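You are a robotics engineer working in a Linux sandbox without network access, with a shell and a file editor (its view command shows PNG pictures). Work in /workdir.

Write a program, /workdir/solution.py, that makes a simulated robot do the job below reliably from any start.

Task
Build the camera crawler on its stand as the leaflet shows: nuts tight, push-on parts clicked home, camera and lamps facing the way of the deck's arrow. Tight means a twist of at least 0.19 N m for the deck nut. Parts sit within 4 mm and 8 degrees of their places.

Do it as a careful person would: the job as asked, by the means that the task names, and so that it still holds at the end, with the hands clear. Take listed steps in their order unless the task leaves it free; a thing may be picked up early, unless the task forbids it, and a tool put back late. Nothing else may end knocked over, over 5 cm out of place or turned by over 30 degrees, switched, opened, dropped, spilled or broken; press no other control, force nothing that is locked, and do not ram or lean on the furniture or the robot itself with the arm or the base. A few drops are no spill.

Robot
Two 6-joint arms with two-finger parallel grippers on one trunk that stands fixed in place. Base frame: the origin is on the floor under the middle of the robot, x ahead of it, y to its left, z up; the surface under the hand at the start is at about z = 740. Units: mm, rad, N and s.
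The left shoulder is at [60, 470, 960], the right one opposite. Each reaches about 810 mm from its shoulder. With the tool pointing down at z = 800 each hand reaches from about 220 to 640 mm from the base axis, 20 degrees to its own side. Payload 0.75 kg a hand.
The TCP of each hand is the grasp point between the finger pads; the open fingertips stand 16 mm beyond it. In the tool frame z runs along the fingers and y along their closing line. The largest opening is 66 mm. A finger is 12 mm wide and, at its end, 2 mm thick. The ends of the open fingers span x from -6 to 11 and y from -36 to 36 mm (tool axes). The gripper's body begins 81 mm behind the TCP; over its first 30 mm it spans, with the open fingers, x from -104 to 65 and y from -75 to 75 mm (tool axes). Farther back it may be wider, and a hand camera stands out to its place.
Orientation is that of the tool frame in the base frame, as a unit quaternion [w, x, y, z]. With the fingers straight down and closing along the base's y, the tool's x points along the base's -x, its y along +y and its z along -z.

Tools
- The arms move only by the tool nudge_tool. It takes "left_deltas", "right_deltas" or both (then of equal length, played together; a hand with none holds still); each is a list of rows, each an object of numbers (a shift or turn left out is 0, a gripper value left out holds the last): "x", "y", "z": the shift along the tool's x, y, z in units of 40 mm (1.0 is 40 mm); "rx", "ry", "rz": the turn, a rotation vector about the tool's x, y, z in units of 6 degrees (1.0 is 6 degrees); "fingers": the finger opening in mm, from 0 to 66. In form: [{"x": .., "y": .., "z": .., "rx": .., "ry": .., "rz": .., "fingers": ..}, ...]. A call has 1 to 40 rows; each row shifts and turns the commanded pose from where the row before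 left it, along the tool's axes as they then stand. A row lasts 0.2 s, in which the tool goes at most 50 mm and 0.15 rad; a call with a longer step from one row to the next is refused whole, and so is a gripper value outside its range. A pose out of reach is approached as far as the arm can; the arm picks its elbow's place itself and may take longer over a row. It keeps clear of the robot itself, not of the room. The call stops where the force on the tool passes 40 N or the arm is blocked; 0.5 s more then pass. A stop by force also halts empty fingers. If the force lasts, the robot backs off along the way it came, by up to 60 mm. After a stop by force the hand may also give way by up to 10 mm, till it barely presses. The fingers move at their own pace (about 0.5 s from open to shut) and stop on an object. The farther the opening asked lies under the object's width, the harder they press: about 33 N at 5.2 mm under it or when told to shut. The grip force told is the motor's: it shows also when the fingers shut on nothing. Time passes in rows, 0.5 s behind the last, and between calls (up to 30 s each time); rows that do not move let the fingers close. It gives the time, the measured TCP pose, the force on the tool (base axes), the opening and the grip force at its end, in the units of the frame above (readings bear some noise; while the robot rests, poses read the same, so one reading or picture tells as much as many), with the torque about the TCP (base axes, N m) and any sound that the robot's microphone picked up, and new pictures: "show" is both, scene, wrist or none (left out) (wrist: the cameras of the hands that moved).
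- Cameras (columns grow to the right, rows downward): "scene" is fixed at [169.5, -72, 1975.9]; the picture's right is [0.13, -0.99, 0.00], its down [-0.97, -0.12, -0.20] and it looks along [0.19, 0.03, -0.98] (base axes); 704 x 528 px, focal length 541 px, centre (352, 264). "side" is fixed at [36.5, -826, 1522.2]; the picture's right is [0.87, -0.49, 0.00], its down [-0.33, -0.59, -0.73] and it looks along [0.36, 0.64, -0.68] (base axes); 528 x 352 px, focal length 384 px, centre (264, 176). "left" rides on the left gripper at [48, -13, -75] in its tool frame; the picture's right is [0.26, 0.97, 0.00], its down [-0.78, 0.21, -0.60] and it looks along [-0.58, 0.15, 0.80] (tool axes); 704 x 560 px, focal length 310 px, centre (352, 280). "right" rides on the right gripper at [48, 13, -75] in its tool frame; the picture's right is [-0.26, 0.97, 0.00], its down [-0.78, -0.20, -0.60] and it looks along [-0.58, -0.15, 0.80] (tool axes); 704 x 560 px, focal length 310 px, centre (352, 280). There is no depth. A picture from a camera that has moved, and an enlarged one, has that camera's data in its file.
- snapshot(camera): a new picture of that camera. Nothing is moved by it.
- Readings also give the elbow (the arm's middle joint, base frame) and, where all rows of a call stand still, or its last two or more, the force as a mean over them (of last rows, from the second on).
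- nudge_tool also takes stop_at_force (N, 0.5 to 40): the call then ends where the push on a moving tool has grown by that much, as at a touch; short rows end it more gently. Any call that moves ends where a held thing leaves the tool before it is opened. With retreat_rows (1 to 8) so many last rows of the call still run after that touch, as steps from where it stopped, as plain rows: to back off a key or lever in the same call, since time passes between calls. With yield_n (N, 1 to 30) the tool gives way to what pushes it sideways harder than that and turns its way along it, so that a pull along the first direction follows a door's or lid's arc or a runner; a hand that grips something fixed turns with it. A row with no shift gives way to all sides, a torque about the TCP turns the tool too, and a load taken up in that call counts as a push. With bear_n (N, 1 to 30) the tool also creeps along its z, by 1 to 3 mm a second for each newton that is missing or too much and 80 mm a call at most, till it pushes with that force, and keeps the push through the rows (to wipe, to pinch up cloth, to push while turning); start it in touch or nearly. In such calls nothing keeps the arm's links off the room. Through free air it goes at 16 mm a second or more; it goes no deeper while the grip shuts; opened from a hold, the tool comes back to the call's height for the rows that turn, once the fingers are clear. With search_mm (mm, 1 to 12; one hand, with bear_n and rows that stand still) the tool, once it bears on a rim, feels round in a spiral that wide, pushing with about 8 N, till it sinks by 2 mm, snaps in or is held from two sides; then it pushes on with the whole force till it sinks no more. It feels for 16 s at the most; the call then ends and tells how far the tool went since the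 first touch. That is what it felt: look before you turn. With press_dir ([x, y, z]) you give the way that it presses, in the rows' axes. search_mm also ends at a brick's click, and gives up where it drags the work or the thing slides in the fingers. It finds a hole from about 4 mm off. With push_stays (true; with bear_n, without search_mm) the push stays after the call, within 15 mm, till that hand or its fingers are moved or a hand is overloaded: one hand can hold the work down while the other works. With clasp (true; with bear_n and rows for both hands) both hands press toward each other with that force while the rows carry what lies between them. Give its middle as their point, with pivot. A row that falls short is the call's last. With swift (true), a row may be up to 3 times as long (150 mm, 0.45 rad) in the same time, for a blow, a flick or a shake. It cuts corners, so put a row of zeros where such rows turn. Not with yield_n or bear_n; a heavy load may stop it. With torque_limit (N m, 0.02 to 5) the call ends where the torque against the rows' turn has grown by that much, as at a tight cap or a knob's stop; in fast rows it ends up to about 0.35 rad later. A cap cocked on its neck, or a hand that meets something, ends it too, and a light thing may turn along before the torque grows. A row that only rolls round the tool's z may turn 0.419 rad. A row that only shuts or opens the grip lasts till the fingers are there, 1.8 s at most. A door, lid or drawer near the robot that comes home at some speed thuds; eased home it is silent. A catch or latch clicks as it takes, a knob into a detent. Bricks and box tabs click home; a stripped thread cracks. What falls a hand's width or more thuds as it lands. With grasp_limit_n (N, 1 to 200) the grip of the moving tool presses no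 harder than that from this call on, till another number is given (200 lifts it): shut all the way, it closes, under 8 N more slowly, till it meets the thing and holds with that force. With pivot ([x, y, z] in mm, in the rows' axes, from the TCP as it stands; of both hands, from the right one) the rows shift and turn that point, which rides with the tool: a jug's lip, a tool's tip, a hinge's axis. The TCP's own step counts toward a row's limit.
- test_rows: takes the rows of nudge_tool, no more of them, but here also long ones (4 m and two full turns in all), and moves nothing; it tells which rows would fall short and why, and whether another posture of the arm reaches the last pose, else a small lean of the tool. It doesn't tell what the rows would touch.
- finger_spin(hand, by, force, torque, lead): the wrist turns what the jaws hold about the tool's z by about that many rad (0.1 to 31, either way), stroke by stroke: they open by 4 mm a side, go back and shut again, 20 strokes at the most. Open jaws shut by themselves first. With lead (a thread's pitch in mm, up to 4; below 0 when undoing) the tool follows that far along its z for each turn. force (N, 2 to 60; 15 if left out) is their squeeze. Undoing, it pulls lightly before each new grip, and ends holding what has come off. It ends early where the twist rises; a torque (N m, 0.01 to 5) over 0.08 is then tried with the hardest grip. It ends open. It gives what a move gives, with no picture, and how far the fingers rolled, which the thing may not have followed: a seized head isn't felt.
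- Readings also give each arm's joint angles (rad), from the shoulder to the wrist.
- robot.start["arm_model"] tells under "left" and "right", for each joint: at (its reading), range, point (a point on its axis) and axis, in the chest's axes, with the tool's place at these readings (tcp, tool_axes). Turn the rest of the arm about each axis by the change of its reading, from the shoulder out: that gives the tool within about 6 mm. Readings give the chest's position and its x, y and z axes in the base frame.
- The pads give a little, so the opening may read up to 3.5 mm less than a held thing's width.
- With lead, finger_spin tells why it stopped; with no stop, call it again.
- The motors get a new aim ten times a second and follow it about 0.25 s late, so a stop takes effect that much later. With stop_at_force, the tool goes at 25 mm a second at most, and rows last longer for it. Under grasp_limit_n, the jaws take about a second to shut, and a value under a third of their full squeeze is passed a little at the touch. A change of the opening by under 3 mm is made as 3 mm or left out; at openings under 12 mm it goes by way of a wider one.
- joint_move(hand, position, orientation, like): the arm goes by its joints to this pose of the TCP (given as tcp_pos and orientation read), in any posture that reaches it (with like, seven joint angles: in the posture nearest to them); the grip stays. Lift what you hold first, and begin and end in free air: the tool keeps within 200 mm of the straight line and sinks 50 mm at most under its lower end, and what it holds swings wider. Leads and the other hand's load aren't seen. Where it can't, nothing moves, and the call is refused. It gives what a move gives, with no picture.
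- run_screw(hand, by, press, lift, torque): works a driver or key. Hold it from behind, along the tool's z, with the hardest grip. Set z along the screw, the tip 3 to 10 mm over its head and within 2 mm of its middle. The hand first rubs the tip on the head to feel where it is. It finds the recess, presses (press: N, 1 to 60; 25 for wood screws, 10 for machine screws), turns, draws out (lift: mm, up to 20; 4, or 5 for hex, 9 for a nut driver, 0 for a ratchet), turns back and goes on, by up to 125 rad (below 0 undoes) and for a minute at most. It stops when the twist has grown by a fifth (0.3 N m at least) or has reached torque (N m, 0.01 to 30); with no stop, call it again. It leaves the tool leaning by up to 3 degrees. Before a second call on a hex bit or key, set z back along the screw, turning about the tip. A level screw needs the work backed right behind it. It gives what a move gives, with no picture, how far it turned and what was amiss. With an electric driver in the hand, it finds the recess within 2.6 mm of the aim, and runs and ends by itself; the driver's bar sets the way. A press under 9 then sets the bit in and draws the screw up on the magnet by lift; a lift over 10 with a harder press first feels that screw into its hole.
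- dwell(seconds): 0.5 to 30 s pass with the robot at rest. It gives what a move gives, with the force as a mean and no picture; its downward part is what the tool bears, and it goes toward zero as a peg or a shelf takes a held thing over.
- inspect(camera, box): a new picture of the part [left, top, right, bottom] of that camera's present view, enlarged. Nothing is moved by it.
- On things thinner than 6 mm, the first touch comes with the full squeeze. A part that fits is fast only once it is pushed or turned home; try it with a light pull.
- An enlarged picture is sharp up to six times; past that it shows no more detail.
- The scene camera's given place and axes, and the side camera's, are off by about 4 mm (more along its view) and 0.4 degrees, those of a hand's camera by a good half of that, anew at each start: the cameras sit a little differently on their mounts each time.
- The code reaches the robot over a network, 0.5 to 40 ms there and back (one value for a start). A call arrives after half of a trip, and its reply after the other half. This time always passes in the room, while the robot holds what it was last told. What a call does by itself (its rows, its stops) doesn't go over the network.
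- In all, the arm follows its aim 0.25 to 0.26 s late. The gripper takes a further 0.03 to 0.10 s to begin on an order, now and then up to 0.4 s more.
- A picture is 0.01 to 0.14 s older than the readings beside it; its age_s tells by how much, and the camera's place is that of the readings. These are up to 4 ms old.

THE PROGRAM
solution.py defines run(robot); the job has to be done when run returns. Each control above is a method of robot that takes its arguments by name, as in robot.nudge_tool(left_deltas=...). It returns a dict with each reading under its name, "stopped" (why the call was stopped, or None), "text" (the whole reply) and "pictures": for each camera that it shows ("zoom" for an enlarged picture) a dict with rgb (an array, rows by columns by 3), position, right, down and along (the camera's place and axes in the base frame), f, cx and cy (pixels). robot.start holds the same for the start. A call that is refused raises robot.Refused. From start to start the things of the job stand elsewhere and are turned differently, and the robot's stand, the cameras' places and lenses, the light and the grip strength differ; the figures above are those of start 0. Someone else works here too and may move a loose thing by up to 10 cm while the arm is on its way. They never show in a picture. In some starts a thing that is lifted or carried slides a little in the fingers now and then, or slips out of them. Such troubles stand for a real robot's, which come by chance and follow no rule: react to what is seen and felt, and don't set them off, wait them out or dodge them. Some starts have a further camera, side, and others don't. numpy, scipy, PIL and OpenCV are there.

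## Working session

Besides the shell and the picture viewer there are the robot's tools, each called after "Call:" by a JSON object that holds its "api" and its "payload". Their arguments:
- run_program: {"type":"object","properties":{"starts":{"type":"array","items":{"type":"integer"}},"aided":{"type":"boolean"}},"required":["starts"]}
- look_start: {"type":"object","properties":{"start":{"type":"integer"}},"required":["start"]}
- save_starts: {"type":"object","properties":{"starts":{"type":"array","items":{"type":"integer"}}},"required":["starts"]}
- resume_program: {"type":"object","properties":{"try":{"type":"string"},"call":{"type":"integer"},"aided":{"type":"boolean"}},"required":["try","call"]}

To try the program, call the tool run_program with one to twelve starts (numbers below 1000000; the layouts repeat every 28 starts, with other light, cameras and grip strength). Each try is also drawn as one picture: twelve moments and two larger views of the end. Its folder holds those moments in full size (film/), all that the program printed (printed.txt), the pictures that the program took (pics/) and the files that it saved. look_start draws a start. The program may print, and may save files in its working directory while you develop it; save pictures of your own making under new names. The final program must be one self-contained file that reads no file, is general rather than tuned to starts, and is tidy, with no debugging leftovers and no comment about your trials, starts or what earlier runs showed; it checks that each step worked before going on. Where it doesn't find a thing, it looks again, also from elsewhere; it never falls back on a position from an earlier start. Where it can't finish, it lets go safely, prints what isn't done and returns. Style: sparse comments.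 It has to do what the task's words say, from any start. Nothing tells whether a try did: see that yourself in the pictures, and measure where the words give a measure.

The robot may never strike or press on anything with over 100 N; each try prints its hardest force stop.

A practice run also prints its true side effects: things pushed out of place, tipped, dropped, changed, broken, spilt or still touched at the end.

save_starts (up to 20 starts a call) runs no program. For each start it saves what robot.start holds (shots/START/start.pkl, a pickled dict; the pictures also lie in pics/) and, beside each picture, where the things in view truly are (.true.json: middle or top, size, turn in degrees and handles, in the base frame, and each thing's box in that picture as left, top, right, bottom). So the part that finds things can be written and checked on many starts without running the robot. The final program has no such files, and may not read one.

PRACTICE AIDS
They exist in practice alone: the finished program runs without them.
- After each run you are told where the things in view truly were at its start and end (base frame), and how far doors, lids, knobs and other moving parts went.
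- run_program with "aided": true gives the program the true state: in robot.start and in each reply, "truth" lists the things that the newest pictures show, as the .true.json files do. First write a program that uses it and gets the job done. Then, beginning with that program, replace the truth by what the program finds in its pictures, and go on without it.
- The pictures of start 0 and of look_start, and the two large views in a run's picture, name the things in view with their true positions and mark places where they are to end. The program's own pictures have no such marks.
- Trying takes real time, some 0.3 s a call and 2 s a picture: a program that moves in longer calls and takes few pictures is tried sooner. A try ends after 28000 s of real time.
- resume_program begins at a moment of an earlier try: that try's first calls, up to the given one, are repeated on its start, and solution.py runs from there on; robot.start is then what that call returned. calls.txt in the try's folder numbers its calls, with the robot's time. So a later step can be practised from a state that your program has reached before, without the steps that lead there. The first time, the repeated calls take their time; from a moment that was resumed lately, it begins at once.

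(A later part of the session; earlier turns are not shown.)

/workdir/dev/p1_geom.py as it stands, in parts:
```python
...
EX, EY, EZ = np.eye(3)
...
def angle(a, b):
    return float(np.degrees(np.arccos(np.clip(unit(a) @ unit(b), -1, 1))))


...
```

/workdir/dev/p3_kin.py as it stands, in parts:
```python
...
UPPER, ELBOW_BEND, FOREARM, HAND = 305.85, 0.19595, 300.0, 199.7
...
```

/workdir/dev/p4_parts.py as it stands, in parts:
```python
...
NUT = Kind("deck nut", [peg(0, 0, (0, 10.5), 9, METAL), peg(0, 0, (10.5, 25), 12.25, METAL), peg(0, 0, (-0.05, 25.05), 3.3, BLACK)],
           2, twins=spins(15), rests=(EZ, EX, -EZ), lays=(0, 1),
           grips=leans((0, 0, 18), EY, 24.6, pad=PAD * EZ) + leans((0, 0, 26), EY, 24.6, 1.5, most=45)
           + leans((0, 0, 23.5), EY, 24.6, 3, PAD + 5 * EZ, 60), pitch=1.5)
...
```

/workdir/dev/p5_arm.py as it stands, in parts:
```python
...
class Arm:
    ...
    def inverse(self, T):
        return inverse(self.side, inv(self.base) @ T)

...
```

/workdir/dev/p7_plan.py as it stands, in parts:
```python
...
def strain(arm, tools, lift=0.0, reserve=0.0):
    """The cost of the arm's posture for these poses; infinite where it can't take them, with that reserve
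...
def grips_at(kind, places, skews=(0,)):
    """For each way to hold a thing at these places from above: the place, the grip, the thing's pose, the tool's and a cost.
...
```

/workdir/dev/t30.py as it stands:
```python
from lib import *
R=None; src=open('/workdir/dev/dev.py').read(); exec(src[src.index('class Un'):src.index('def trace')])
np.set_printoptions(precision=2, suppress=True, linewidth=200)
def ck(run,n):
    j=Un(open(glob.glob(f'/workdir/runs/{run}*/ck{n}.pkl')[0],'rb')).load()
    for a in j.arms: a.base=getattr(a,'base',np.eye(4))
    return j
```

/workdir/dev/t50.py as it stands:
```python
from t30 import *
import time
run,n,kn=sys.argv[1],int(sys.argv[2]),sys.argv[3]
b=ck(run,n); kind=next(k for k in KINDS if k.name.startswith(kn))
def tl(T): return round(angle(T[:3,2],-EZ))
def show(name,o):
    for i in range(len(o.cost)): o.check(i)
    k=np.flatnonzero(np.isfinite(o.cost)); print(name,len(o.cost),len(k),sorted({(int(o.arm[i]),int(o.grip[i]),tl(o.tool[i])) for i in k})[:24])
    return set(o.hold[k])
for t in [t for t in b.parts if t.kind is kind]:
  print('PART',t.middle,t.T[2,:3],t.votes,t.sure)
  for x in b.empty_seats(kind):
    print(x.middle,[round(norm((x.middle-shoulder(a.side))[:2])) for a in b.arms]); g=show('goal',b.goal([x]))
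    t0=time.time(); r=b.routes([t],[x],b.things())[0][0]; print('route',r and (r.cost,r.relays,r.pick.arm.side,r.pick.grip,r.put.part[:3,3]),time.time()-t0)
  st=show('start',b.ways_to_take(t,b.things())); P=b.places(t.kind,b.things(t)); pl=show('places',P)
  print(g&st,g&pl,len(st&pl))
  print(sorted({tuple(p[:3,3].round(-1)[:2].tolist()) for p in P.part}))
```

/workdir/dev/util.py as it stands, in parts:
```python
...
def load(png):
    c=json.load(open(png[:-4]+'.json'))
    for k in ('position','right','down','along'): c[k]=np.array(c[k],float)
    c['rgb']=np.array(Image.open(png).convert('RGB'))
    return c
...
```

Call:
{"api": "run_program", "payload": {"starts": [1029,1030,1035], "aided": true}}

```text
start 1029: the program ran to its end; ended at 1127 s after 714 calls; force stops 0; side effects: none; picture: runs/047_start1029/film.png
truly, at the start (base frame, mm): work stand middle [561.0, 108.0, 768.0], turned 166.0 degrees; crawler chassis middle [463.0, 599.0, 779.0], turned -158.0 degrees; drive wheel unit middle [351.0, 27.0, 768.0], turned 176.0 degrees; drive wheel unit middle [510.0, -186.0, 787.0], turned -91.0 degrees; drive wheel unit middle [518.0, -3.0, 768.0], turned 2.0 degrees; drive wheel unit middle [600.0, -187.0, 787.0], turned -91.0 degrees; battery pack middle [440.0, 381.0, 762.0], turned -93.0 degrees; crawler bumper middle [645.0, -397.0, 750.0], turned 159.0 degrees; crawler bumper middle [342.0, -228.0, 759.0], turned -126.0 degrees; crawler deck middle [581.0, 410.0, 769.0], turned -2.0 degrees; roll bar middle [498.0, -260.0, 799.0], turned -1.0 degrees; roll bar middle [497.0, -306.0, 799.0], turned -1.0 degrees; radio receiver middle [658.0, 212.0, 752.0], turned -79.0 degrees; mast camera middle [540.0, -406.0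, 760.0], turned 174.0 degrees; deck nut middle [412.0, 161.0, 752.0], turned 137.0 degrees; deck nut middle [468.0, -363.0, 752.0], turned 142.0 degrees
truly, at the end (base frame, mm): work stand middle [561.0, 108.0, 768.0], turned 166.0 degrees; crawler chassis middle [463.0, 599.0, 779.0], turned -158.0 degrees; drive wheel unit middle [351.0, 27.0, 768.0], turned 176.0 degrees; drive wheel unit middle [510.0, -186.0, 787.0], turned -91.0 degrees; drive wheel unit middle [518.0, -3.0, 768.0], turned 2.0 degrees; drive wheel unit middle [600.0, -187.0, 787.0], turned -91.0 degrees; battery pack middle [440.0, 381.0, 762.0], turned -93.0 degrees; crawler bumper middle [645.0, -397.0, 750.0], turned 159.0 degrees; crawler bumper middle [342.0, -228.0, 759.0], turned -126.0 degrees; crawler deck middle [581.0, 410.0, 769.0], turned -2.0 degrees; roll bar middle [498.0, -260.0, 799.0], turned -1.0 degrees; roll bar middle [497.0, -306.0, 799.0], turned -1.0 degrees; radio receiver middle [658.0, 212.0, 752.0], turned -79.0 degrees; mast camera middle [540.0, -406.0, 760.0], turned 174.0 degrees; deck nut middle [412.0, 161.0, 752.0], turned 137.0 degrees; deck nut middle [468.0, -363.0, 752.0], turned 142.0 degrees
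A rms hover/down [0.45 0.45 1.16 0.73 1.18] mean [ 0.05  0.04  0.3  -0.05  0.42] P<1 0.31
B rms hover/down [0.63 0.39 0.94 0.94 1.96] mean [0.1  0.06 0.36 0.   0.61] P<1 0.38
C rms hover/down [0.58 0.43 0.82 0.75 1.89] mean [-0.07 -0.06  0.05  0.17  0.67] P<1 0.56
rss 119 done 0 calls 714 real 292 cpu 5 filled 0

start 1030: the program ran to its end; ended at 1152 s after 735 calls; force stops 0; side effects: none; picture: runs/047_start1030/film.png
truly, at the start (base frame, mm): work stand middle [572.0, -75.0, 768.0], turned 50.0 degrees; crawler chassis middle [531.0, 436.0, 778.0], turned 84.0 degrees; drive wheel unit middle [433.0, 14.0, 768.0], turned -93.0 degrees; drive wheel unit middle [518.0, -338.0, 787.0], turned -95.0 degrees; drive wheel unit middle [615.0, -258.0, 787.0], turned -95.0 degrees; drive wheel unit middle [608.0, -346.0, 787.0], turned -95.0 degrees; battery pack middle [409.0, 215.0, 762.0], turned -91.0 degrees; crawler bumper middle [366.0, -395.0, 759.0], turned -95.0 degrees; crawler bumper middle [615.0, -577.0, 750.0], turned -28.0 degrees; crawler deck middle [546.0, 214.0, 769.0], turned -1.0 degrees; roll bar middle [499.0, -411.0, 799.0], turned -5.0 degrees; roll bar middle [495.0, -456.0, 799.0], turned -5.0 degrees; radio receiver middle [320.0, 310.0, 761.0], turned 117.0 degrees; mast camera middle [773.0, -497.0, 760.0], turned 130.0 degrees; deck nut middle [314.0, 86.0, 752.0], turned -126.0 degrees; deck nut middle [386.0, -284.0, 761.0], turned -35.0 degrees
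truly, at the end (base frame, mm): work stand middle [572.0, -75.0, 768.0], turned 50.0 degrees; crawler chassis middle [531.0, 436.0, 778.0], turned 84.0 degrees; drive wheel unit middle [433.0, 14.0, 768.0], turned -93.0 degrees; drive wheel unit middle [518.0, -338.0, 787.0], turned -95.0 degrees; drive wheel unit middle [615.0, -258.0, 787.0], turned -95.0 degrees; drive wheel unit middle [608.0, -346.0, 787.0], turned -95.0 degrees; battery pack middle [409.0, 215.0, 762.0], turned -91.0 degrees; crawler bumper middle [366.0, -395.0, 759.0], turned -95.0 degrees; crawler bumper middle [615.0, -577.0, 750.0], turned -28.0 degrees; crawler deck middle [546.0, 214.0, 769.0], turned -1.0 degrees; roll bar middle [499.0, -411.0, 799.0], turned -5.0 degrees; roll bar middle [495.0, -456.0, 799.0], turned -5.0 degrees; radio receiver middle [320.0, 310.0, 761.0], turned 117.0 degrees; mast camera middle [773.0, -497.0, 760.0], turned 130.0 degrees; deck nut middle [314.0, 86.0, 752.0], turned -126.0 degrees; deck nut middle [386.0, -284.0, 761.0], turned -35.0 degrees
A rms hover/down [0.48 0.41 0.83 1.   1.6 ] mean [ 0.01 -0.01  0.15  0.3   0.61] P<1 0.31
B rms hover/down [0.5  0.4  1.04 0.76 1.37] mean [ 0.1  -0.02  0.12 -0.12  0.3 ] P<1 0.47
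C rms hover/down [0.56 0.49 1.   0.61 1.86] mean [ 0.1  -0.02 -0.18  0.    0.35] P<1 0.59
rss 119 done 0 calls 735 real 299 cpu 5 filled 0

start 1035: the program ran to its end; ended at 1197 s after 767 calls; force stops 0; side effects: none; picture: runs/047_start1035/film.png
truly, at the start (base frame, mm): work stand middle [594.0, 156.0, 768.0], turned 87.0 degrees; crawler chassis middle [436.0, 557.0, 779.0], turned -142.0 degrees; drive wheel unit middle [452.0, 126.0, 768.0], turned 69.0 degrees; drive wheel unit middle [529.0, -189.0, 787.0], turned -90.0 degrees; drive wheel unit middle [619.0, -101.0, 787.0], turned -90.0 degrees; drive wheel unit middle [619.0, -189.0, 787.0], turned -90.0 degrees; battery pack middle [410.0, 366.0, 762.0], turned -88.0 degrees; crawler bumper middle [403.0, 24.0, 750.0], turned -114.0 degrees; crawler bumper middle [477.0, -396.0, 750.0], turned 158.0 degrees; crawler deck middle [547.0, 371.0, 769.0], turned 2.0 degrees; roll bar middle [517.0, -263.0, 799.0], turned 0.0 degrees; roll bar middle [517.0, -309.0, 799.0], turned 0.0 degrees; radio receiver middle [320.0, 53.0, 752.0], turned 87.0 degrees; mast camera middle [661.0, -343.0, 763.0], turned -38.0 degrees; deck nut middle [397.0, -236.0, 761.0], turned 174.0 degrees; deck nut middle [358.0, -375.0, 752.0], turned 27.0 degrees
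truly, at the end (base frame, mm): work stand middle [594.0, 156.0, 768.0], turned 87.0 degrees; crawler chassis middle [436.0, 557.0, 779.0], turned -142.0 degrees; drive wheel unit middle [452.0, 126.0, 768.0], turned 69.0 degrees; drive wheel unit middle [529.0, -189.0, 787.0], turned -90.0 degrees; drive wheel unit middle [619.0, -101.0, 787.0], turned -90.0 degrees; drive wheel unit middle [619.0, -189.0, 787.0], turned -90.0 degrees; battery pack middle [410.0, 366.0, 762.0], turned -88.0 degrees; crawler bumper middle [403.0, 24.0, 750.0], turned -114.0 degrees; crawler bumper middle [477.0, -396.0, 750.0], turned 158.0 degrees; crawler deck middle [547.0, 371.0, 769.0], turned 2.0 degrees; roll bar middle [517.0, -263.0, 799.0], turned 0.0 degrees; roll bar middle [517.0, -309.0, 799.0], turned 0.0 degrees; radio receiver middle [320.0, 53.0, 752.0], turned 87.0 degrees; mast camera middle [661.0, -343.0, 763.0], turned -38.0 degrees; deck nut middle [397.0, -236.0, 761.0], turned 174.0 degrees; deck nut middle [358.0, -375.0, 752.0], turned 27.0 degrees
A rms hover/down [0.98 0.63 1.35 1.2  2.05] mean [-0.02 -0.07 -0.27  0.15 -0.16] P<1 0.28
B rms hover/down [0.76 0.52 1.41 0.98 2.1 ] mean [ 0.03  0.11 -0.17  0.2   0.3 ] P<1 0.28
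C rms hover/down [0.6  0.49 0.92 0.59 1.99] mean [-0.07  0.13 -0.12  0.02 -0.61] P<1 0.56
rss 120 done 0 calls 767 real 308 cpu 5 filled 0
```

```bash
cd /workdir/dev
python - <<'EOF'
import pickle,glob
s=pickle.load(open(sorted(glob.glob('/workdir/shots/*/start.pkl'))[0],'rb'))
m=s['arm_model']['right']
print([j['range'] for j in (m['joints'] if 'joints' in m else m)] if not isinstance(m,dict) or 'joints' in m else m)
EOF
python t50.py 046_start1032 929 "deck nut" 2>&1 | cut -c1-250 | head; grep -n "TROUBLE" /workdir/runs/046_start1032/log.txt | cut -c1-200
```

```text
{'at': [0.69063, 0.05986, 0.0, 1.3919, 0.00157, 1.70868, 0.68644], 'range': [[-3.05433, 3.05433], [-1.81514, 1.22173], [0.0, 0.0], [0.03491, 3.10669], [-3.05433, 3.05433], [-1.8326, 2.19911], [-3.05433, 3.05433]], 'point': [[60.0, -470.0, -48.0], [60.0, -470.0, 0.0], [60.0, -470.0, 0.0], [119.6, -420.7, 295.9], [272.7, -294.2, 319.7], [349.3, -231.0, 331.6], [347.6, -232.1, 226.8]], 'axis': [[0.0, 0.0, 1.0], [-0.637, 0.7708, 0.0], [0.0, 0.0, 0.0], [-0.637, 0.7708, 0.0], [0.7654, 0.6325, 0.1188], [-0.6372, 0.7707, 0.0016], [-0.0155, -0.0107, -0.9998]], 'slides': [False, False, False, False, False, False, False], 'tcp': [346.2, -233.1, 131.8], 'tool_axes': [[-0.9999, -0.0035, 0.0148], [-0.0037, 0.9999, -0.0107], [-0.0147, -0.0107, -0.9998]]}
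PART [644.5   27.83 752.55] [-0.  0.  1.] [0.] True
[379.83  68.6  846.18] [513, 626]
goal 1092 1086 [(0, 16, 60), (0, 17, 60), (0, 18, 45), (0, 19, 45), (0, 20, 30), (0, 21, 30), (0, 22, 15), (0, 23, 15), (0, 24, 0), (0, 25, 0), (0, 26, 15), (0, 27, 15), (0, 28, 30), (0, 29, 30), (0, 30, 45), (0, 31, 45), (0, 32, 60), (0, 33, 60), (0
route None 2.2666916847229004
start 0 0 []
places 19372 13032 [(0, 6, 45), (0, 7, 45), (0, 7, 47), (0, 8, 30), (0, 9, 30), (0, 9, 33), (0, 10, 15), (0, 11, 15), (0, 11, 21), (0, 12, 0), (0, 12, 15), (0, 13, 0), (0, 13, 15), (0, 14, 15), (0, 14, 21), (0, 15, 15), (0, 16, 30), (0, 16, 33), (0, 
set() {np.int64(16), np.int64(17), np.int64(18), np.int64(19), np.int64(20), np.int64(21), np.int64(22), np.int64(23), np.int64(24), np.int64(25), np.int64(26), np.int64(27), np.int64(28), np.int64(29), np.int64(30), np.int64(31), np.int64(32), np.in
[(300.0, -40.0), (310.0, -120.0), (310.0, 180.0), (310.0, 190.0), (310.0, 200.0), (320.0, 180.0), (320.0, 200.0), (330.0, 180.0), (330.0, 190.0), (330.0, 200.0), (350.0, -190.0), (350.0, -180.0), (350.0, -170.0), (350.0, -120.0), (350.0, -110.0), (35
316:[435] TROUBLE the right arm was stopped: stopped in row 5 (right hand): the held thing left the tool; the commanded pose is now the measured one @ ['advance', 'fit_next', 'take', 'line', 'follow',
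588:[933] TROUBLE the deck nut can't be got at @ ['advance', 'fit_next', 'take', 'approach'] 
601:[949] TROUBLE the deck nut can't be got at @ ['advance', 'fit_next', 'take', 'approach'] 
614:[965] TROUBLE the deck nut can't be got at @ ['advance', 'fit_next', 'take', 'approach'] 
635:[989] TROUBLE the deck nut can't be got at @ ['advance', 'fit_next', 'take', 'approach'] 
648:[1005] TROUBLE the deck nut can't be got at @ ['advance', 'fit_next', 'take', 'approach'] 
661:[1021] TROUBLE the deck nut can't be got at @ ['advance', 'fit_next', 'take', 'approach'] 
674:[1037] TROUBLE the deck nut can't be got at @ ['advance', 'fit_next', 'take', 'approach'] 
695:[1061] TROUBLE the deck nut can't be got at @ ['advance', 'fit_next', 'take', 'approach'] 
708:[1077] TROUBLE the deck nut can't be got at @ ['advance', 'fit_next', 'take', 'approach'] 
```

```bash
cd /workdir/dev; grep -n "TROUBLE" /workdir/runs/046_start1034/log.txt | cut -c1-220 | head -5; cat > t73.py <<'EOF'
from t30 import *
b=ck('046_start1032',929); t=[t for t in b.parts if t.kind is NUT][0]
pl,g,part,tool,c=grips_at(NUT,[t.T])
for arm in b.arms:
    q=arm.inverse(tool)-arm.offsets; k=np.flatnonzero(np.isfinite(q[:,1])&(q[:,2]-ELBOW_BEND>0.3)&(np.abs(q[:,5])<2.92))
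    print(arm.side,arm.offsets.round(3),arm.base[:3,3].round(1))
    for i in k[np.argsort(q[k,1])][:14]: print(g[i],round(angle(tool[i][:3,2],-EZ)),q[i].round(3),c[i].round(1), strain(arm,tool[i],30))
EOF
python t73.py; grep -c . /workdir/runs/046_start1034/calls.txt; grep -n "out of reach" /workdir/runs/046_start1034/calls.txt | head -3 | cut -c1-400
```

```text
184:[117] TROUBLE the deck nut is not where it was @ ['advance', 'place_stand', 'lay_out', 'put_aside', 'take', 'approach'] 
734:[1237] TROUBLE the right arm was stopped: out of reach @ ['advance', 'fit_next', 'insert', 'aim_at', 'travel', 'follow', 'send'] 
736:[1238] TROUBLE the right arm was stopped: out of reach @ ['empty_hands', 'line', 'follow', 'send'] 
738:[1239] TROUBLE the right arm was stopped: out of reach @ ['empty_hands', 'line', 'follow', 'send'] 
740:[1240] TROUBLE the right arm was stopped: out of reach @ ['empty_hands', 'line', 'follow', 'send'] 
left [ 0.   -0.   -0.   -0.03 -0.05  0.01] [-6.4 -0.2  0.5]
62 60 [-0.68  1.16  0.96  1.67  0.18 -1.74] 3.0 inf
79 60 [-0.68  1.16  0.96  1.67  0.18 -1.74] 3.0 inf
79 60 [-0.6   1.16  0.95 -1.55  0.22  1.66] 3.0 inf
62 60 [-0.6   1.16  0.95 -1.55  0.22  1.66] 3.0 inf
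76 45 [-0.68  1.21  0.69  0.25  0.52  2.82] 3.0 inf
65 45 [-0.68  1.21  0.69  0.25  0.52  2.82] 3.0 inf
65 45 [-0.61  1.22  0.68 -0.26  0.53 -2.77] 3.0 inf
76 45 [-0.61  1.22  0.68 -0.26  0.53 -2.77] 3.0 inf
79 60 [-0.76  1.22  0.81  1.34  0.49 -1.56] 3.0 inf
62 60 [-0.76  1.22  0.81  1.34  0.49 -1.56] 3.0 inf
64 45 [-0.68  1.24  0.63  0.23  0.56 -0.3 ] 3.0 inf
77 45 [-0.68  1.24  0.63  0.23  0.56 -0.3 ] 3.0 inf
49 45 [-0.68  1.24  0.64  0.24  0.54  2.84] 1.5 inf
60 45 [-0.68  1.24  0.64  0.24  0.54  2.84] 1.5 inf
right [-0.   -0.01 -0.   -0.    0.01  0.  ] [-5.6 -5.  -1.5]
62 60 [ 0.69  1.3   0.65  0.48  0.17 -0.52] 3.0 inf
79 60 [ 0.69  1.3   0.65  0.48  0.17 -0.52] 3.0 inf
62 60 [ 0.77  1.33  0.59 -0.85  0.29  0.95] 3.0 inf
79 60 [ 0.77  1.33  0.59 -0.85  0.29  0.95] 3.0 inf
1348
```

```bash
cd /workdir/dev; sed -n 1,22p t21.py | cut -c1-220; cat ed.py
```

```text
from lib import *
def trace(w,*a):
    if w=='say': print('#',*a)
import lib; lib.trace=trace
def tl(T): return angle(T[:3,2],-EZ)
def rest_of(t): return int(np.argmax([max((r[2,:3]@S[:3,:3].T)@t.T[2,:3] for S in t.kind.twins) for r in t.kind.rests]))
def dump(s,b,t):
    ter=Terrain(b.things()); im=cv2.applyColorMap(np.uint8(np.clip(np.sqrt((ter.heights-TABLE)/130),0,1)*255),cv2.COLORMAP_VIRIDIS); im[b.ground==0]//=2
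    P=lambda p:(int(p[1]-AREA_LO[1]),int(p[0]-AREA_LO[0]))
    for a in b.arms: cv2.circle(im,P(shoulder(a.side)),590,(255,255,255),1)
    o=b.places(t.kind,b.things(t))
    for p in np.unique(np.round((o.part@np.r_[t.shape.middle,1])[:,:2]),axis=0): cv2.circle(im,P(p),5,(0,0,255),-1)
    cv2.circle(im,P(t.middle),30,(255,0,255),2); cv2.polylines(im,[np.array([P(p) for p in apply(b.station.T,[(125,78,0),(125,-78,0),(-125,-78,0),(-125,78,0)])])],True,(0,255,255))
    im=im[::-1,::-1][150:,240:].copy(); cv2.putText(im,f'{s} {t.kind.name}',(5,40),0,1.4,(255,255,255),2)
    cv2.imwrite(f'/tmp/gap{s}_{t.kind.name[:3]}.png',im)
    pickle.dump(dict(loose=[(KINDS.index(x.kind),x.T) for x in b.loose],i=b.loose.index(t),st=b.station.T,tow=b.tow,filled=[x.filled for x in b.seats]),open(f'/tmp/gap{s}_{t.kind.name[:3]}.pkl','wb'))
class Sim(Job):
    def __init__(b,s):
        Bench.__init__(b,[A('left'),A('right')]); b.ground=np.load(f'/tmp/ground{s}.npy'); b.loose=found(s); b.out=[]; b.s=s; b.n=0
    def take(b,t,plan):
        r=b.r=plan()
        if r is None: raise Trouble()
class F:
    def __init__(s,n):
        import glob; s.p=glob.glob(f'/workdir/dev/p{n}_*.py')[0] if isinstance(n,int) else n; s.s=open(s.p).read()
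    def sub(s,a,b,n=1):
        assert s.s.count(a)>=1,a
        assert n==0 or s.s.count(a)==n,(s.s.count(a),a)
        s.s=s.s.replace(a,b); s.save(); return s
    def cut(s,a,b,new):
        i=s.s.index(a); j=s.s.index(b,i) if b else len(s.s); s.s=s.s[:i]+new+s.s[j:]; s.save(); return s
    def save(s): open(s.p,'w').write(s.s)
```

```bash
cd /workdir/dev; cat p6_find.py
```

```text
# ---------------------------------------------------------------- finding things

AREA_LO, AREA_HI = np.array([190, -720]), np.array([900, 940])
TRUNK_FRONT, TRUNK_TOP = 174, 900
HUE = np.array([0.1, 0.17, 0.15, 0.09, 0.05, 0.13, 0.055, 0.05, 0.09, 0.04, 0.07])
LIGHT = np.array([(70, 190), (35, 140), (45, 200), (50, 170), (45, 135), (60, 185), (75, 195), (32, 105), (8, 66),
                  (178, 255), (60, 255)])


def relief(shape, T):
    """The corner cell and the heights of the shape's top on a 1 mm grid."""
    corners = apply(T, shape.corners.reshape(-1, 3))
    lo, hi = np.floor(corners.min(0)[:2]).astype(int), np.ceil(corners.max(0)[:2]).astype(int) + 1
    heights = np.full(hi - lo, TABLE, np.float32)
    for s, box_corners in zip(shape.solids, corners.reshape(-1, 8, 3)):
        a, b = np.floor(box_corners.min(0)[:2]).astype(int), np.ceil(box_corners.max(0)[:2]).astype(int) + 1
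        x, y = np.mgrid[a[0]:b[0], a[1]:b[1]]
        eye, down = apply(inv(T), np.stack([x, y, np.full(x.shape, 2000)], -1)), -T[2, :3]
        slope = s.planes[:, :3] @ down + 1e-9
        t = -(eye @ s.planes[:, :3].T + s.planes[:, 3]) / slope
        enter, leave = t[..., slope < 0].max(-1, initial=0), t[..., slope > 0].min(-1, initial=1e6)
        if s.axis:
            w = unit(s.axis[1] - s.axis[0])
            o, e = np.cross(eye - s.axis[0], w), np.cross(down, w) + 1e-6
            disc = (o @ e) ** 2 - e @ e * ((o * o).sum(-1) - s.radius ** 2)
            root = np.sqrt(np.maximum(disc, 0))
            enter, leave = np.maximum(enter, (-o @ e - root) / (e @ e)), np.minimum(leave, (root - o @ e) / (e @ e))
        patch = heights[a[0] - lo[0]:b[0] - lo[0], a[1] - lo[1]:b[1] - lo[1]]
        np.maximum(patch, np.where(enter < leave, 2000 - enter, 0), out=patch)
    return lo, heights


class Terrain:
    """The heights of things on the table, on a 1 mm grid."""

    def __init__(self, things):
        self.heights = np.full(AREA_HI - AREA_LO, TABLE, np.float32)
        self.wider = {0: self.heights}
        for thing in things:
            if thing.relief is None or not np.allclose(thing.relief[0], thing.T, atol=2e-3):
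                thing.relief = thing.T, *relief(thing.shape, thing.T)
            corner, heights = thing.relief[1] - AREA_LO, thing.relief[2]
            a, b = np.maximum(corner, 0), np.minimum(corner + heights.shape, self.heights.shape)
            if (b > a).all():
                patch, (i, j), (k, m) = self.heights[a[0]:b[0], a[1]:b[1]], a - corner, b - corner
                np.maximum(patch, heights[i:k, j:m], out=patch)

    def under(self, points, margin=0):
        if margin not in self.wider:
            disc = cv2.getStructuringElement(cv2.MORPH_ELLIPSE, (2 * margin + 1,) * 2)
            self.wider[margin] = cv2.dilate(self.heights, disc)
        return lookup(self.wider[margin], points)

    def room(self, points, margin=0):
        """How high the lowest of the points stands over what lies within the margin of it, be that the robot's trunk."""
        return (points[..., 2] - np.where(points[..., 0] < TRUNK_FRONT + margin / 2, TRUNK_TOP, self.under(points, margin))).min(-1)


def lookup(grid, points):
    cell = np.clip((points[..., :2] - AREA_LO + 0.5).astype(int), 0, np.array(grid.shape) - 1)
    return grid[cell[..., 0], cell[..., 1]]


def slid(kind, T, eye, rise):
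    """The pose moved along the line of sight from eye till it has risen so far."""
    sight = apply(T, kind.shape.middle) - eye
    return frame(sight * rise / min(sight[2], -0.4 * norm(sight))) @ T


def restings(kind, T, terrain, eye, degrees):
    """The resting pose next to T, on the line of sight from eye, on each level of the ground there."""
    up = min((rest[2, :3] @ S[:3, :3].T for rest in kind.rests for S in kind.twins), key=lambda u: -u @ T[2, :3])
    if angle(up, T[2, :3]) > degrees:
        return []
    middle = apply(T, kind.shape.middle)
    T = frame(middle, align(T[:3, :3] @ up, EZ)) @ frame(-middle) @ T
    points = apply(T, kind.shape.skin)
    low = points[:, 2].min()
    levels, counts = np.unique(terrain.under(points[points[:, 2] < low + 1]).round(), return_counts=True)
    return [slid(kind, T, eye, level - low) for level in levels[np.argsort(-counts)[:2]] if abs(level - low) < 14]


def settled(kind, T, terrain, eye):
    """The resting pose next to T where the thing lies on level ground, else T."""
    for rest in restings(kind, T, terrain, eye, 14):
        points = apply(rest, kind.shape.skin)
        if np.ptp(terrain.under(points[points[:, 2] < points[:, 2].min() + 1], 2)) < 1 and terrain.room(points) > -0.5:
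            return rest
    return T


def tipped(kind, T, terrain):
    """The pose tipped and lowered till the thing rests on uneven ground."""
    for _ in range(3):
        points, middle = apply(T, kind.shape.skin), apply(T, kind.shape.middle)
        levers = np.c_[np.ones(len(points)), np.cross(points - middle, EZ)[:, :2]]
        step = linprog((1, 0, 0), -levers, points[:, 2] - terrain.under(points), bounds=((-99, 99), (-0.1, 0.1), (-0.1, 0.1))).x
        T = T if step is None else frame(middle + step[0] * EZ, rot(np.r_[step[1:], 0])) @ frame(-middle) @ T
    return T


def fit_lying(view, kind, T, terrain, others, mm):
    """Fit a thing that lies about, and most likely lies level."""
    def search(T, prior, mm):
        return seek(view, kind.shape, T, prior, others, mm, (0, -12, 12) if mm > 8 else (0,))

    def sunk(T):
        points = apply(T, kind.shape.skin)
        return np.percentile(terrain.under(points) - points[:, 2], 97)

    eye, found = view.T[:3, 3], search(T, spread((mm, mm, 5), 8), mm)
    rests = [(S, 3) for S in restings(kind, found.T, terrain, eye, 25)]
    rests += [(S, mm) for S in restings(kind, T, terrain, eye, 14) if found.score < 0.55 or kind is NUT]
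    levels = [search(S, spread((mm, mm, 0.5), (0.5, 0.5, 5)), mm) for S, mm in rests]
    level = max((f for f in levels if sunk(f.T) < 4), key=lambda f: f.score, default=None)
    best = max(found.score, level.score if level else 0)
    if best < 0.65 and np.ptp(terrain.under(apply(found.T, kind.shape.skin))) > 3:
        leaning = max((search(tipped(kind, S, terrain), spread((mm, mm, 1), (1.5, 1.5, 5)), mm) for S in (T, found.T)), key=lambda f: f.score)
        if leaning.score > 1.12 * best:
            return leaning
    if level and level.score > (0.7 if sunk(found.T) > 2.5 else 0.9) * found.score:
        return level
    return found._replace(T=slid(kind, found.T, eye, np.clip(sunk(found.T), 0, 3)))


def paint_odds(rgb):
    """For each pixel, the log odds of each paint against the bare ground, and how much it looks like the table."""
    rgb = rgb.astype(np.float32)
    hue, light = tint(rgb), np.log(rgb.mean(-1) + 1)

    def like(centre, width, lo, hi, glare=0.0):
        centre = centre * np.clip(hue @ centre / (centre @ centre), 1 - glare, 1)[..., None]
        off = ((hue - centre) ** 2).sum(-1) / width ** 2 + (light - np.clip(light, np.log(lo), np.log(hi))) ** 2 / 0.01
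        return (1 + off / 6) ** -4

    table = like(tint(TABLE_GREY), 0.035, 112, 176)
    likes = [like(TINTS[p], HUE[p], *LIGHT[p], 0.35 * (p <= GREEN)) for p in range(len(HUE))]
    ground = table + likes[WOOD] + 0.25 * like(tint(TABLE_GREY), 0.04, 80, 120)
    odds = [np.log((a + 0.04) / ((table if p == WOOD else ground) + 0.04)) for p, a in enumerate(likes)]
    odds[METAL] = np.maximum(odds[METAL], 0.2)
    return np.clip(np.dstack(odds), -2, 2.5).astype(np.float32), table


def marked(view, kind, T, others=()):
    """From -1 to 1: whether the kind's mark shows where this pose puts it; 0 where the view can't tell."""
    if kind not in MARKS:
        return 0.0
    normal, inside, beside, _ = MARKS[kind]
    facing = unit(apply(inv(T), view.T[:3, 3]) - inside.mean(0)) @ normal
    colours = []
    for points in (inside, beside):
        c = apply(inv(view.T) @ T, points + normal)
        seen = view.shows(apply(T, points), 2) & (cast([(kind.shape, T), *others], view.T, c / c[:, 2:])[0] > c[:, 2] - 2)
        if facing < 0.12 or seen.mean() < 0.3:
            return 0.0
        colours.append(view.sample(view.pixels(apply(T, points[seen]))).mean(0) + 15)
    contrast = np.log(colours[0][0] / colours[1][0]) * (1 if kind in (BATTERY, RECEIVER) else -1)
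    if kind is LAMP:
        contrast = 1.5 * (0.38 - tint(colours[0])[1])
    return float(np.clip(contrast / 0.16 - 1, -1, 1) * min(1, facing / 0.35))


def lookalikes(kind, T):
    return [T] + [T @ S for S in (MARKS[kind].lookalikes if kind in MARKS else ())]


class Thing:
    """Something on the table; votes gather the evidence for each of its lookalike poses."""

    on_stand = None

    def __init__(self, kind, T):
        self.kind, self.shape, self.T, self.relief = kind, kind.shape, T, None
        self.votes = np.zeros(len(lookalikes(kind, T)))

    @property
    def middle(self):
        return apply(self.T, self.shape.middle)

    @property
    def sure(self):
        return self.votes[0] > self.votes[1:].max(initial=-9) + 0.75

    def vote(self, view, others=(), terrain=None):
        """Weigh the lookalike poses by the view and take the likeliest; given the terrain, the thing lies on it."""
        def laid(T):
            return fit_lying(view, self.kind, settled(self.kind, T, terrain, view.T[:3, 3]), terrain, others, 4)

        poses = lookalikes(self.kind, self.T)
        if len(poses) > 1:
            evidence = np.zeros(len(poses))
            if terrain and self.kind is LAMP:
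                poses, scores, _, _ = zip(*map(laid, poses))
                evidence = 5 * (np.array(scores) - max(scores))
            evidence += [marked(view, self.kind, T, others) for T in poses]
            self.votes += min(1.0, 0.4 / view.grain(self.middle)) * evidence
            best = int(self.votes.argmax())
            self.T, self.votes = poses[best], np.roll(self.votes, -best)
            if terrain and best:
                self.T = laid(self.T).T


Find = namedtuple("Find", "merit T")


class Finder:
    """Finds things in a white-balanced view, given those that are known already and points where there are none."""

    def __init__(self, view, known, ghosts=()):
        self.view, self.known = view, []
        self.small = view.shrunk(1.8 / view.grain(view.on_level(view.size / 2, TABLE)))
        self.odds, table = paint_odds(self.small.rgb)
        v, u = np.indices(table.shape) + 0.5
        ground = self.small.on_level(np.dstack([u, v]), TABLE)[..., :2]
        self.within_reach = np.min([np.linalg.norm(ground - shoulder(side)[:2], axis=2) for side in SIDES], 0) < 770
        self.bare = ((table > 0.12) & ((ground > AREA_LO) & (ground < AREA_HI)).all(-1)).astype(np.uint8)
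        labels, stats = cv2.connectedComponentsWithStats(cv2.morphologyEx(self.bare, cv2.MORPH_OPEN, np.ones((5, 5))))[1:3]
        large = (stats[:, 4] > 0.15 * stats[1:, 4].max(initial=1))[labels] & (labels > 0)
        self.top = np.zeros_like(self.bare)
        if large.any():
            cv2.fillConvexPoly(self.top, cv2.convexHull(cv2.findNonZero(large.astype(np.uint8))), 1)
        self.open = (cv2.dilate(self.top, np.ones((25, 25))) > 0) & (self.small.render(view.hidden) == ANY)
        for point in ghosts:
            self.open &= np.linalg.norm(np.dstack([u, v]) - self.small.pixels(point), axis=2) > 14
        self.rims = cv2.erode(self.top, np.ones((5, 5))) == 0
        self.odds[self.rims] *= np.where(np.arange(len(HUE)) < WOOD, 0.5, 0).astype(np.float32)
        blue = cv2.morphologyEx((self.odds[..., BLUE] > np.where(self.rims, 0.8, 1.6)).astype(np.uint8), cv2.MORPH_CLOSE, np.ones((7, 7)))
        for contour in cv2.findContours(blue, cv2.RETR_EXTERNAL, cv2.CHAIN_APPROX_SIMPLE)[0]:
            cut_off = (contour < 2).any() or (contour > self.small.size - 3).any()
            if cv2.contourArea(contour) * 1.8 ** 2 > (1500 if cut_off else 6500):
                cloth = cv2.fillConvexPoly(0 * blue, cv2.convexHull(contour), 1)
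                self.open[cv2.dilate(cloth, np.ones((7, 7))) > 0] = self.top[cv2.dilate(cloth, np.ones((61, 61))) > 0] = 0
        for thing in known:
            self.accept(thing)

    def ground(self):
        """Where the bare table and what stands on it are, on the terrain's grid."""
        x, y = np.mgrid[AREA_LO[0]:AREA_HI[0], AREA_LO[1]:AREA_HI[1]]
        uv = self.small.pixels(np.dstack([x, y, np.full(x.shape, TABLE)])).astype(np.float32)
        return cv2.remap(self.top, uv, None, cv2.INTER_NEAREST)

    def accept(self, thing):
        self.known.append(thing)
        covered = (self.small.render([(thing.shape, thing.T)]) != ANY).astype(np.uint8)
        if thing.kind in (RACK, BOARD):
            self.odds[covered > 0, WOOD] = 0
            line = outline(self.small, thing.shape, thing.T)
            u, v = self.small.pixels(apply(thing.T, line.points)).astype(int).T
            covered[:] = 0
            covered[v, u] = 1
        else:
            self.open &= cv2.dilate(covered, np.ones((21, 21) if thing.kind is LEAFLET else (3, 3))) == 0
        self.rims |= cv2.dilate(covered, np.ones((5, 5))) > 0

    def reopen(self):
        """Search also where the known things don't look as they should."""
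        paints = self.small.render([(t.shape, t.T) for t in self.known if t.kind not in FIXTURES] + self.view.hidden)
        odd = (paints < METAL) & (np.take_along_axis(self.odds, np.minimum(paints, METAL)[..., None], 2)[..., 0] < 0)
        odd = cv2.dilate(cv2.morphologyEx(odd.astype(np.uint8), cv2.MORPH_OPEN, np.ones((4, 4))), np.ones((9, 9))) > 0
        self.open, self.rims = self.open | odd, self.rims & ~odd

    def peaks(self, signal, size, most):
        signal = cv2.GaussianBlur(signal * self.open, (0, 0), size)
        found, first = [], signal.max()
        while len(found) < most and signal.max() > 0.25 * first:
            found.append(cv2.minMaxLoc(signal)[3])
            cv2.circle(signal, found[-1], max(int(3.2 * size), 8), 0, -1)
        return np.array(found).reshape(-1, 2) + 0.5

    def seeds(self, kind, most):
        """The likeliest pixels for that kind, by its key paint."""
        size = {WHEEL: 7, CAMERA: 5, BAR: 3, ANTENNA: 3}.get(kind, kind.shape.reach / 6)
        return self.peaks(np.maximum(self.odds[..., kind.key], 0), size, most)

    def nut_seeds(self, most):
        """The likeliest pixels for a nut's hole, a dark spot in a grey disc, and for a nut on its side, by mere contrast."""
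        rgb = cv2.GaussianBlur(self.small.rgb.astype(np.float32), (0, 0), 0.7)
        light = np.log(rgb.mean(2) + 10)
        disc = light - 2 * np.linalg.norm(tint(rgb), axis=2)
        ring = np.min([np.roll(disc, step, (0, 1)) for step in ((0, 4), (0, -4), (4, 0), (-4, 0), *grid((-3, 3), (-3, 3)))], 0)
        return (self.peaks(np.maximum(ring - light, 0) * self.within_reach, 0.6, most),
                self.peaks(np.abs(light - cv2.GaussianBlur(light, (0, 0), 3)) * ~self.rims * self.within_reach, 3.6, most + 3))

    def support(self, kind, T):
        """From 0 to 1: how well the paints are where this pose puts them."""
        paints = self.small.render([(kind.shape, T)])
        v, u = np.nonzero(paints != ANY)
        return float((self.odds[v, u, paints[v, u]] * self.open[v, u]).sum()) * self.small.grain(T[:3, 3]) ** 2

    def guesses(self, kind, seed):
        """Poses near the seed, best first, from matching the kind's silhouettes in paint."""
        reach, middle = kind.shape.reach, self.small.on_level(seed, TABLE + 15)
        k = max(1, round(min(reach / 16, 9) / self.small.grain(middle)))
        r = int(1.15 * reach / self.small.grain(middle) / k) + 1
        paints = np.unique(kind.shape.paint)
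        corner = seed.astype(int) - 2 * r * k
        v, u = (np.clip(corner[i] + np.arange(4 * r * k), 0, self.small.size[i] - 1) for i in (1, 0))
        window = self.odds[np.ix_(v, u, paints)] * self.open[np.ix_(v, u)][..., None]
        window = window.reshape(4 * r, k, 4 * r, k, -1).mean((1, 3))
        lens = View(np.zeros((2 * r, 2 * r, 3)), self.small.f / k, *((self.small.centre - corner) / k - r), self.small.T)
        yaws = range(-24, 25, 6) if kind in FIXTURES else range(0, 360, 15)
        found = []
        for n, rest in enumerate(kind.rests):
            ground = self.small.on_level(seed, TABLE + 4 + apply(rest, kind.shape.middle)[2]) * (1, 1, 0) + (0, 0, TABLE + 4)
            tried = []
            for yaw in yaws:
                T = frame(ground) @ turn(EZ, yaw) @ rest
                if tried and (np.abs((T @ kind.twins)[:, None, :3, :3] - tried).max((2, 3)) < 0.02).any():
                    continue
                tried.append(T[:3, :3])
                mask = (lens.render([(kind.shape, T)])[..., None] == paints).astype(np.float32)
                _, best, _, at = cv2.minMaxLoc(cv2.matchTemplate(window, mask, cv2.TM_CCORR))
                c = apply(T, kind.shape.middle)
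                found.append(Find(best * lens.grain(c) ** 2 * (1 - 0.01 * n), frame(lens.on_level(lens.pixels(c) + at - r, c[2]) - c) @ T))
        return sorted(found, key=lambda f: -f.merit)

    def lay(self, kind, T, terrain):
        """The pose slid along the line of sight till it lies on the terrain."""
        for _ in range(2):
            points = apply(T, kind.shape.skin)
            sunk = np.sort(terrain.under(points) - points[:, 2])[-4] if kind not in FIXTURES else TABLE - T[2, 3]
            T = slid(kind, T, self.view.T[:3, 3], sunk)
        return T

    def refine(self, kind, T, mm):
        others = [(t.shape, t.T) for t in self.known if t.kind not in FIXTURES and norm(t.middle - T[:3, 3]) < 250]
        flat = kind in (*FIXTURES, STAND)
        prior = spread((15, 15, 0.1), (0.05, 0.05, 8)) if flat else spread((10, 10, 2), 3 if kind is NUT else 9)
        return seek(self.view.shrunk(kind.shape.reach / 150 / self.view.grain(T[:3, 3])), kind.shape, T, prior, others + self.view.hidden, mm,
                    (-5, 0, 5) if kind in (STAND, CHASSIS, DECK) else (0,))

    def shortlist(self, kind, count, thorough):
        """Rough poses that are worth fitting."""
        if kind is NUT:
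            holes, spots = ([frame(self.small.on_level(seed, TABLE + z) - (0, 0, z)) for seed in seeds]
                            for z, seeds in zip((25, 15), self.nut_seeds(count + 2)))
            return ([T @ way for T in holes + spots * thorough for way in kind.rests[::2]]
                    + [T @ S @ kind.rests[1] for T in spots * thorough for S in spins(20)])
        seeds = self.seeds(kind, count + (kind is RACK if kind in FIXTURES else 3 + 3 * thorough))
        if kind is RACK:
            seeds = sorted(seeds, key=lambda seed: self.small.on_level(seed, TABLE)[1])[:1]
        pools = [self.guesses(kind, seed) for seed in seeds]
        poses = []
        for pool in pools:
            picked = []
            for merit, T in pool:
                if merit < max(0.75 * pool[0].merit, 0.35 * max(p[0].merit for p in pools)) or len(picked) > len(kind.rests):
                    break
                if all(norm(gap(kind.twin_near(T, S), S) * (1, 1, 1, 50, 50, 50)) > 20 for S in picked):
                    picked.append(T)
            poses += picked
        return poses

    def take(self, kind, count, poses, mm, lenient=False):
        """Fit the poses and accept up to count of them."""
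        pool, things = [], []
        for T in poses:
            F = self.refine(kind, T, mm)
            least = (0.12 if kind in FIXTURES else 0.6 if kind is NUT else 0.3) * (1 if not lenient else 0.85 if kind is NUT else 0.7)
            if F.score > least and F.count > 35 * (kind is NUT):
                merit = (F.score - 0.8 * least) * F.count * (1 if kind is NUT else self.support(kind, F.T))
                pool += [Find(merit * (1 + 0.45 * marked(self.view, kind, S)), S) for S in lookalikes(kind, F.T)]
        for merit, T in sorted(pool, key=lambda f: -f.merit):
            thing = Thing(kind, T)
            uv = self.small.pixels(apply(T, kind.shape.skin)).clip(0, self.small.size - 1).astype(int)
            if len(things) < count and merit > 0.3 * max(f.merit for f in pool) > 0 and (kind in FIXTURES or self.open[uv[:, 1], uv[:, 0]].mean() > 0.5):
                things.append(thing)
                self.accept(thing)
        return things

    def find(self, kind, count):
        """Up to count new things of that kind."""
        fixtures = [t for t in self.known if t.kind in FIXTURES]
        places = [t.T @ T for t in fixtures if t.kind is RACK for T in RACK_PLACES.get(kind, ())]
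        places = [T for T in places if all(t.kind is not kind or norm(t.T[:3, 3] - T[:3, 3]) > 15 for t in self.known)]
        things = self.take(kind, count, places, 5)
        terrain = Terrain([t for t in self.known if t.kind in (*FIXTURES, STAND) or t.on_stand is not None])
        for thorough in (False, False, True):
            if len(things) < count:
                poses = [self.lay(kind, T, terrain) for T in self.shortlist(kind, count - len(things), thorough)]
                things += self.take(kind, count - len(things), poses, 10 + kind.shape.reach / 15, thorough)
        for thing in things if kind not in FIXTURES else ():
            thing.T = settled(kind, thing.T, terrain, self.view.T[:3, 3])
        return things
```

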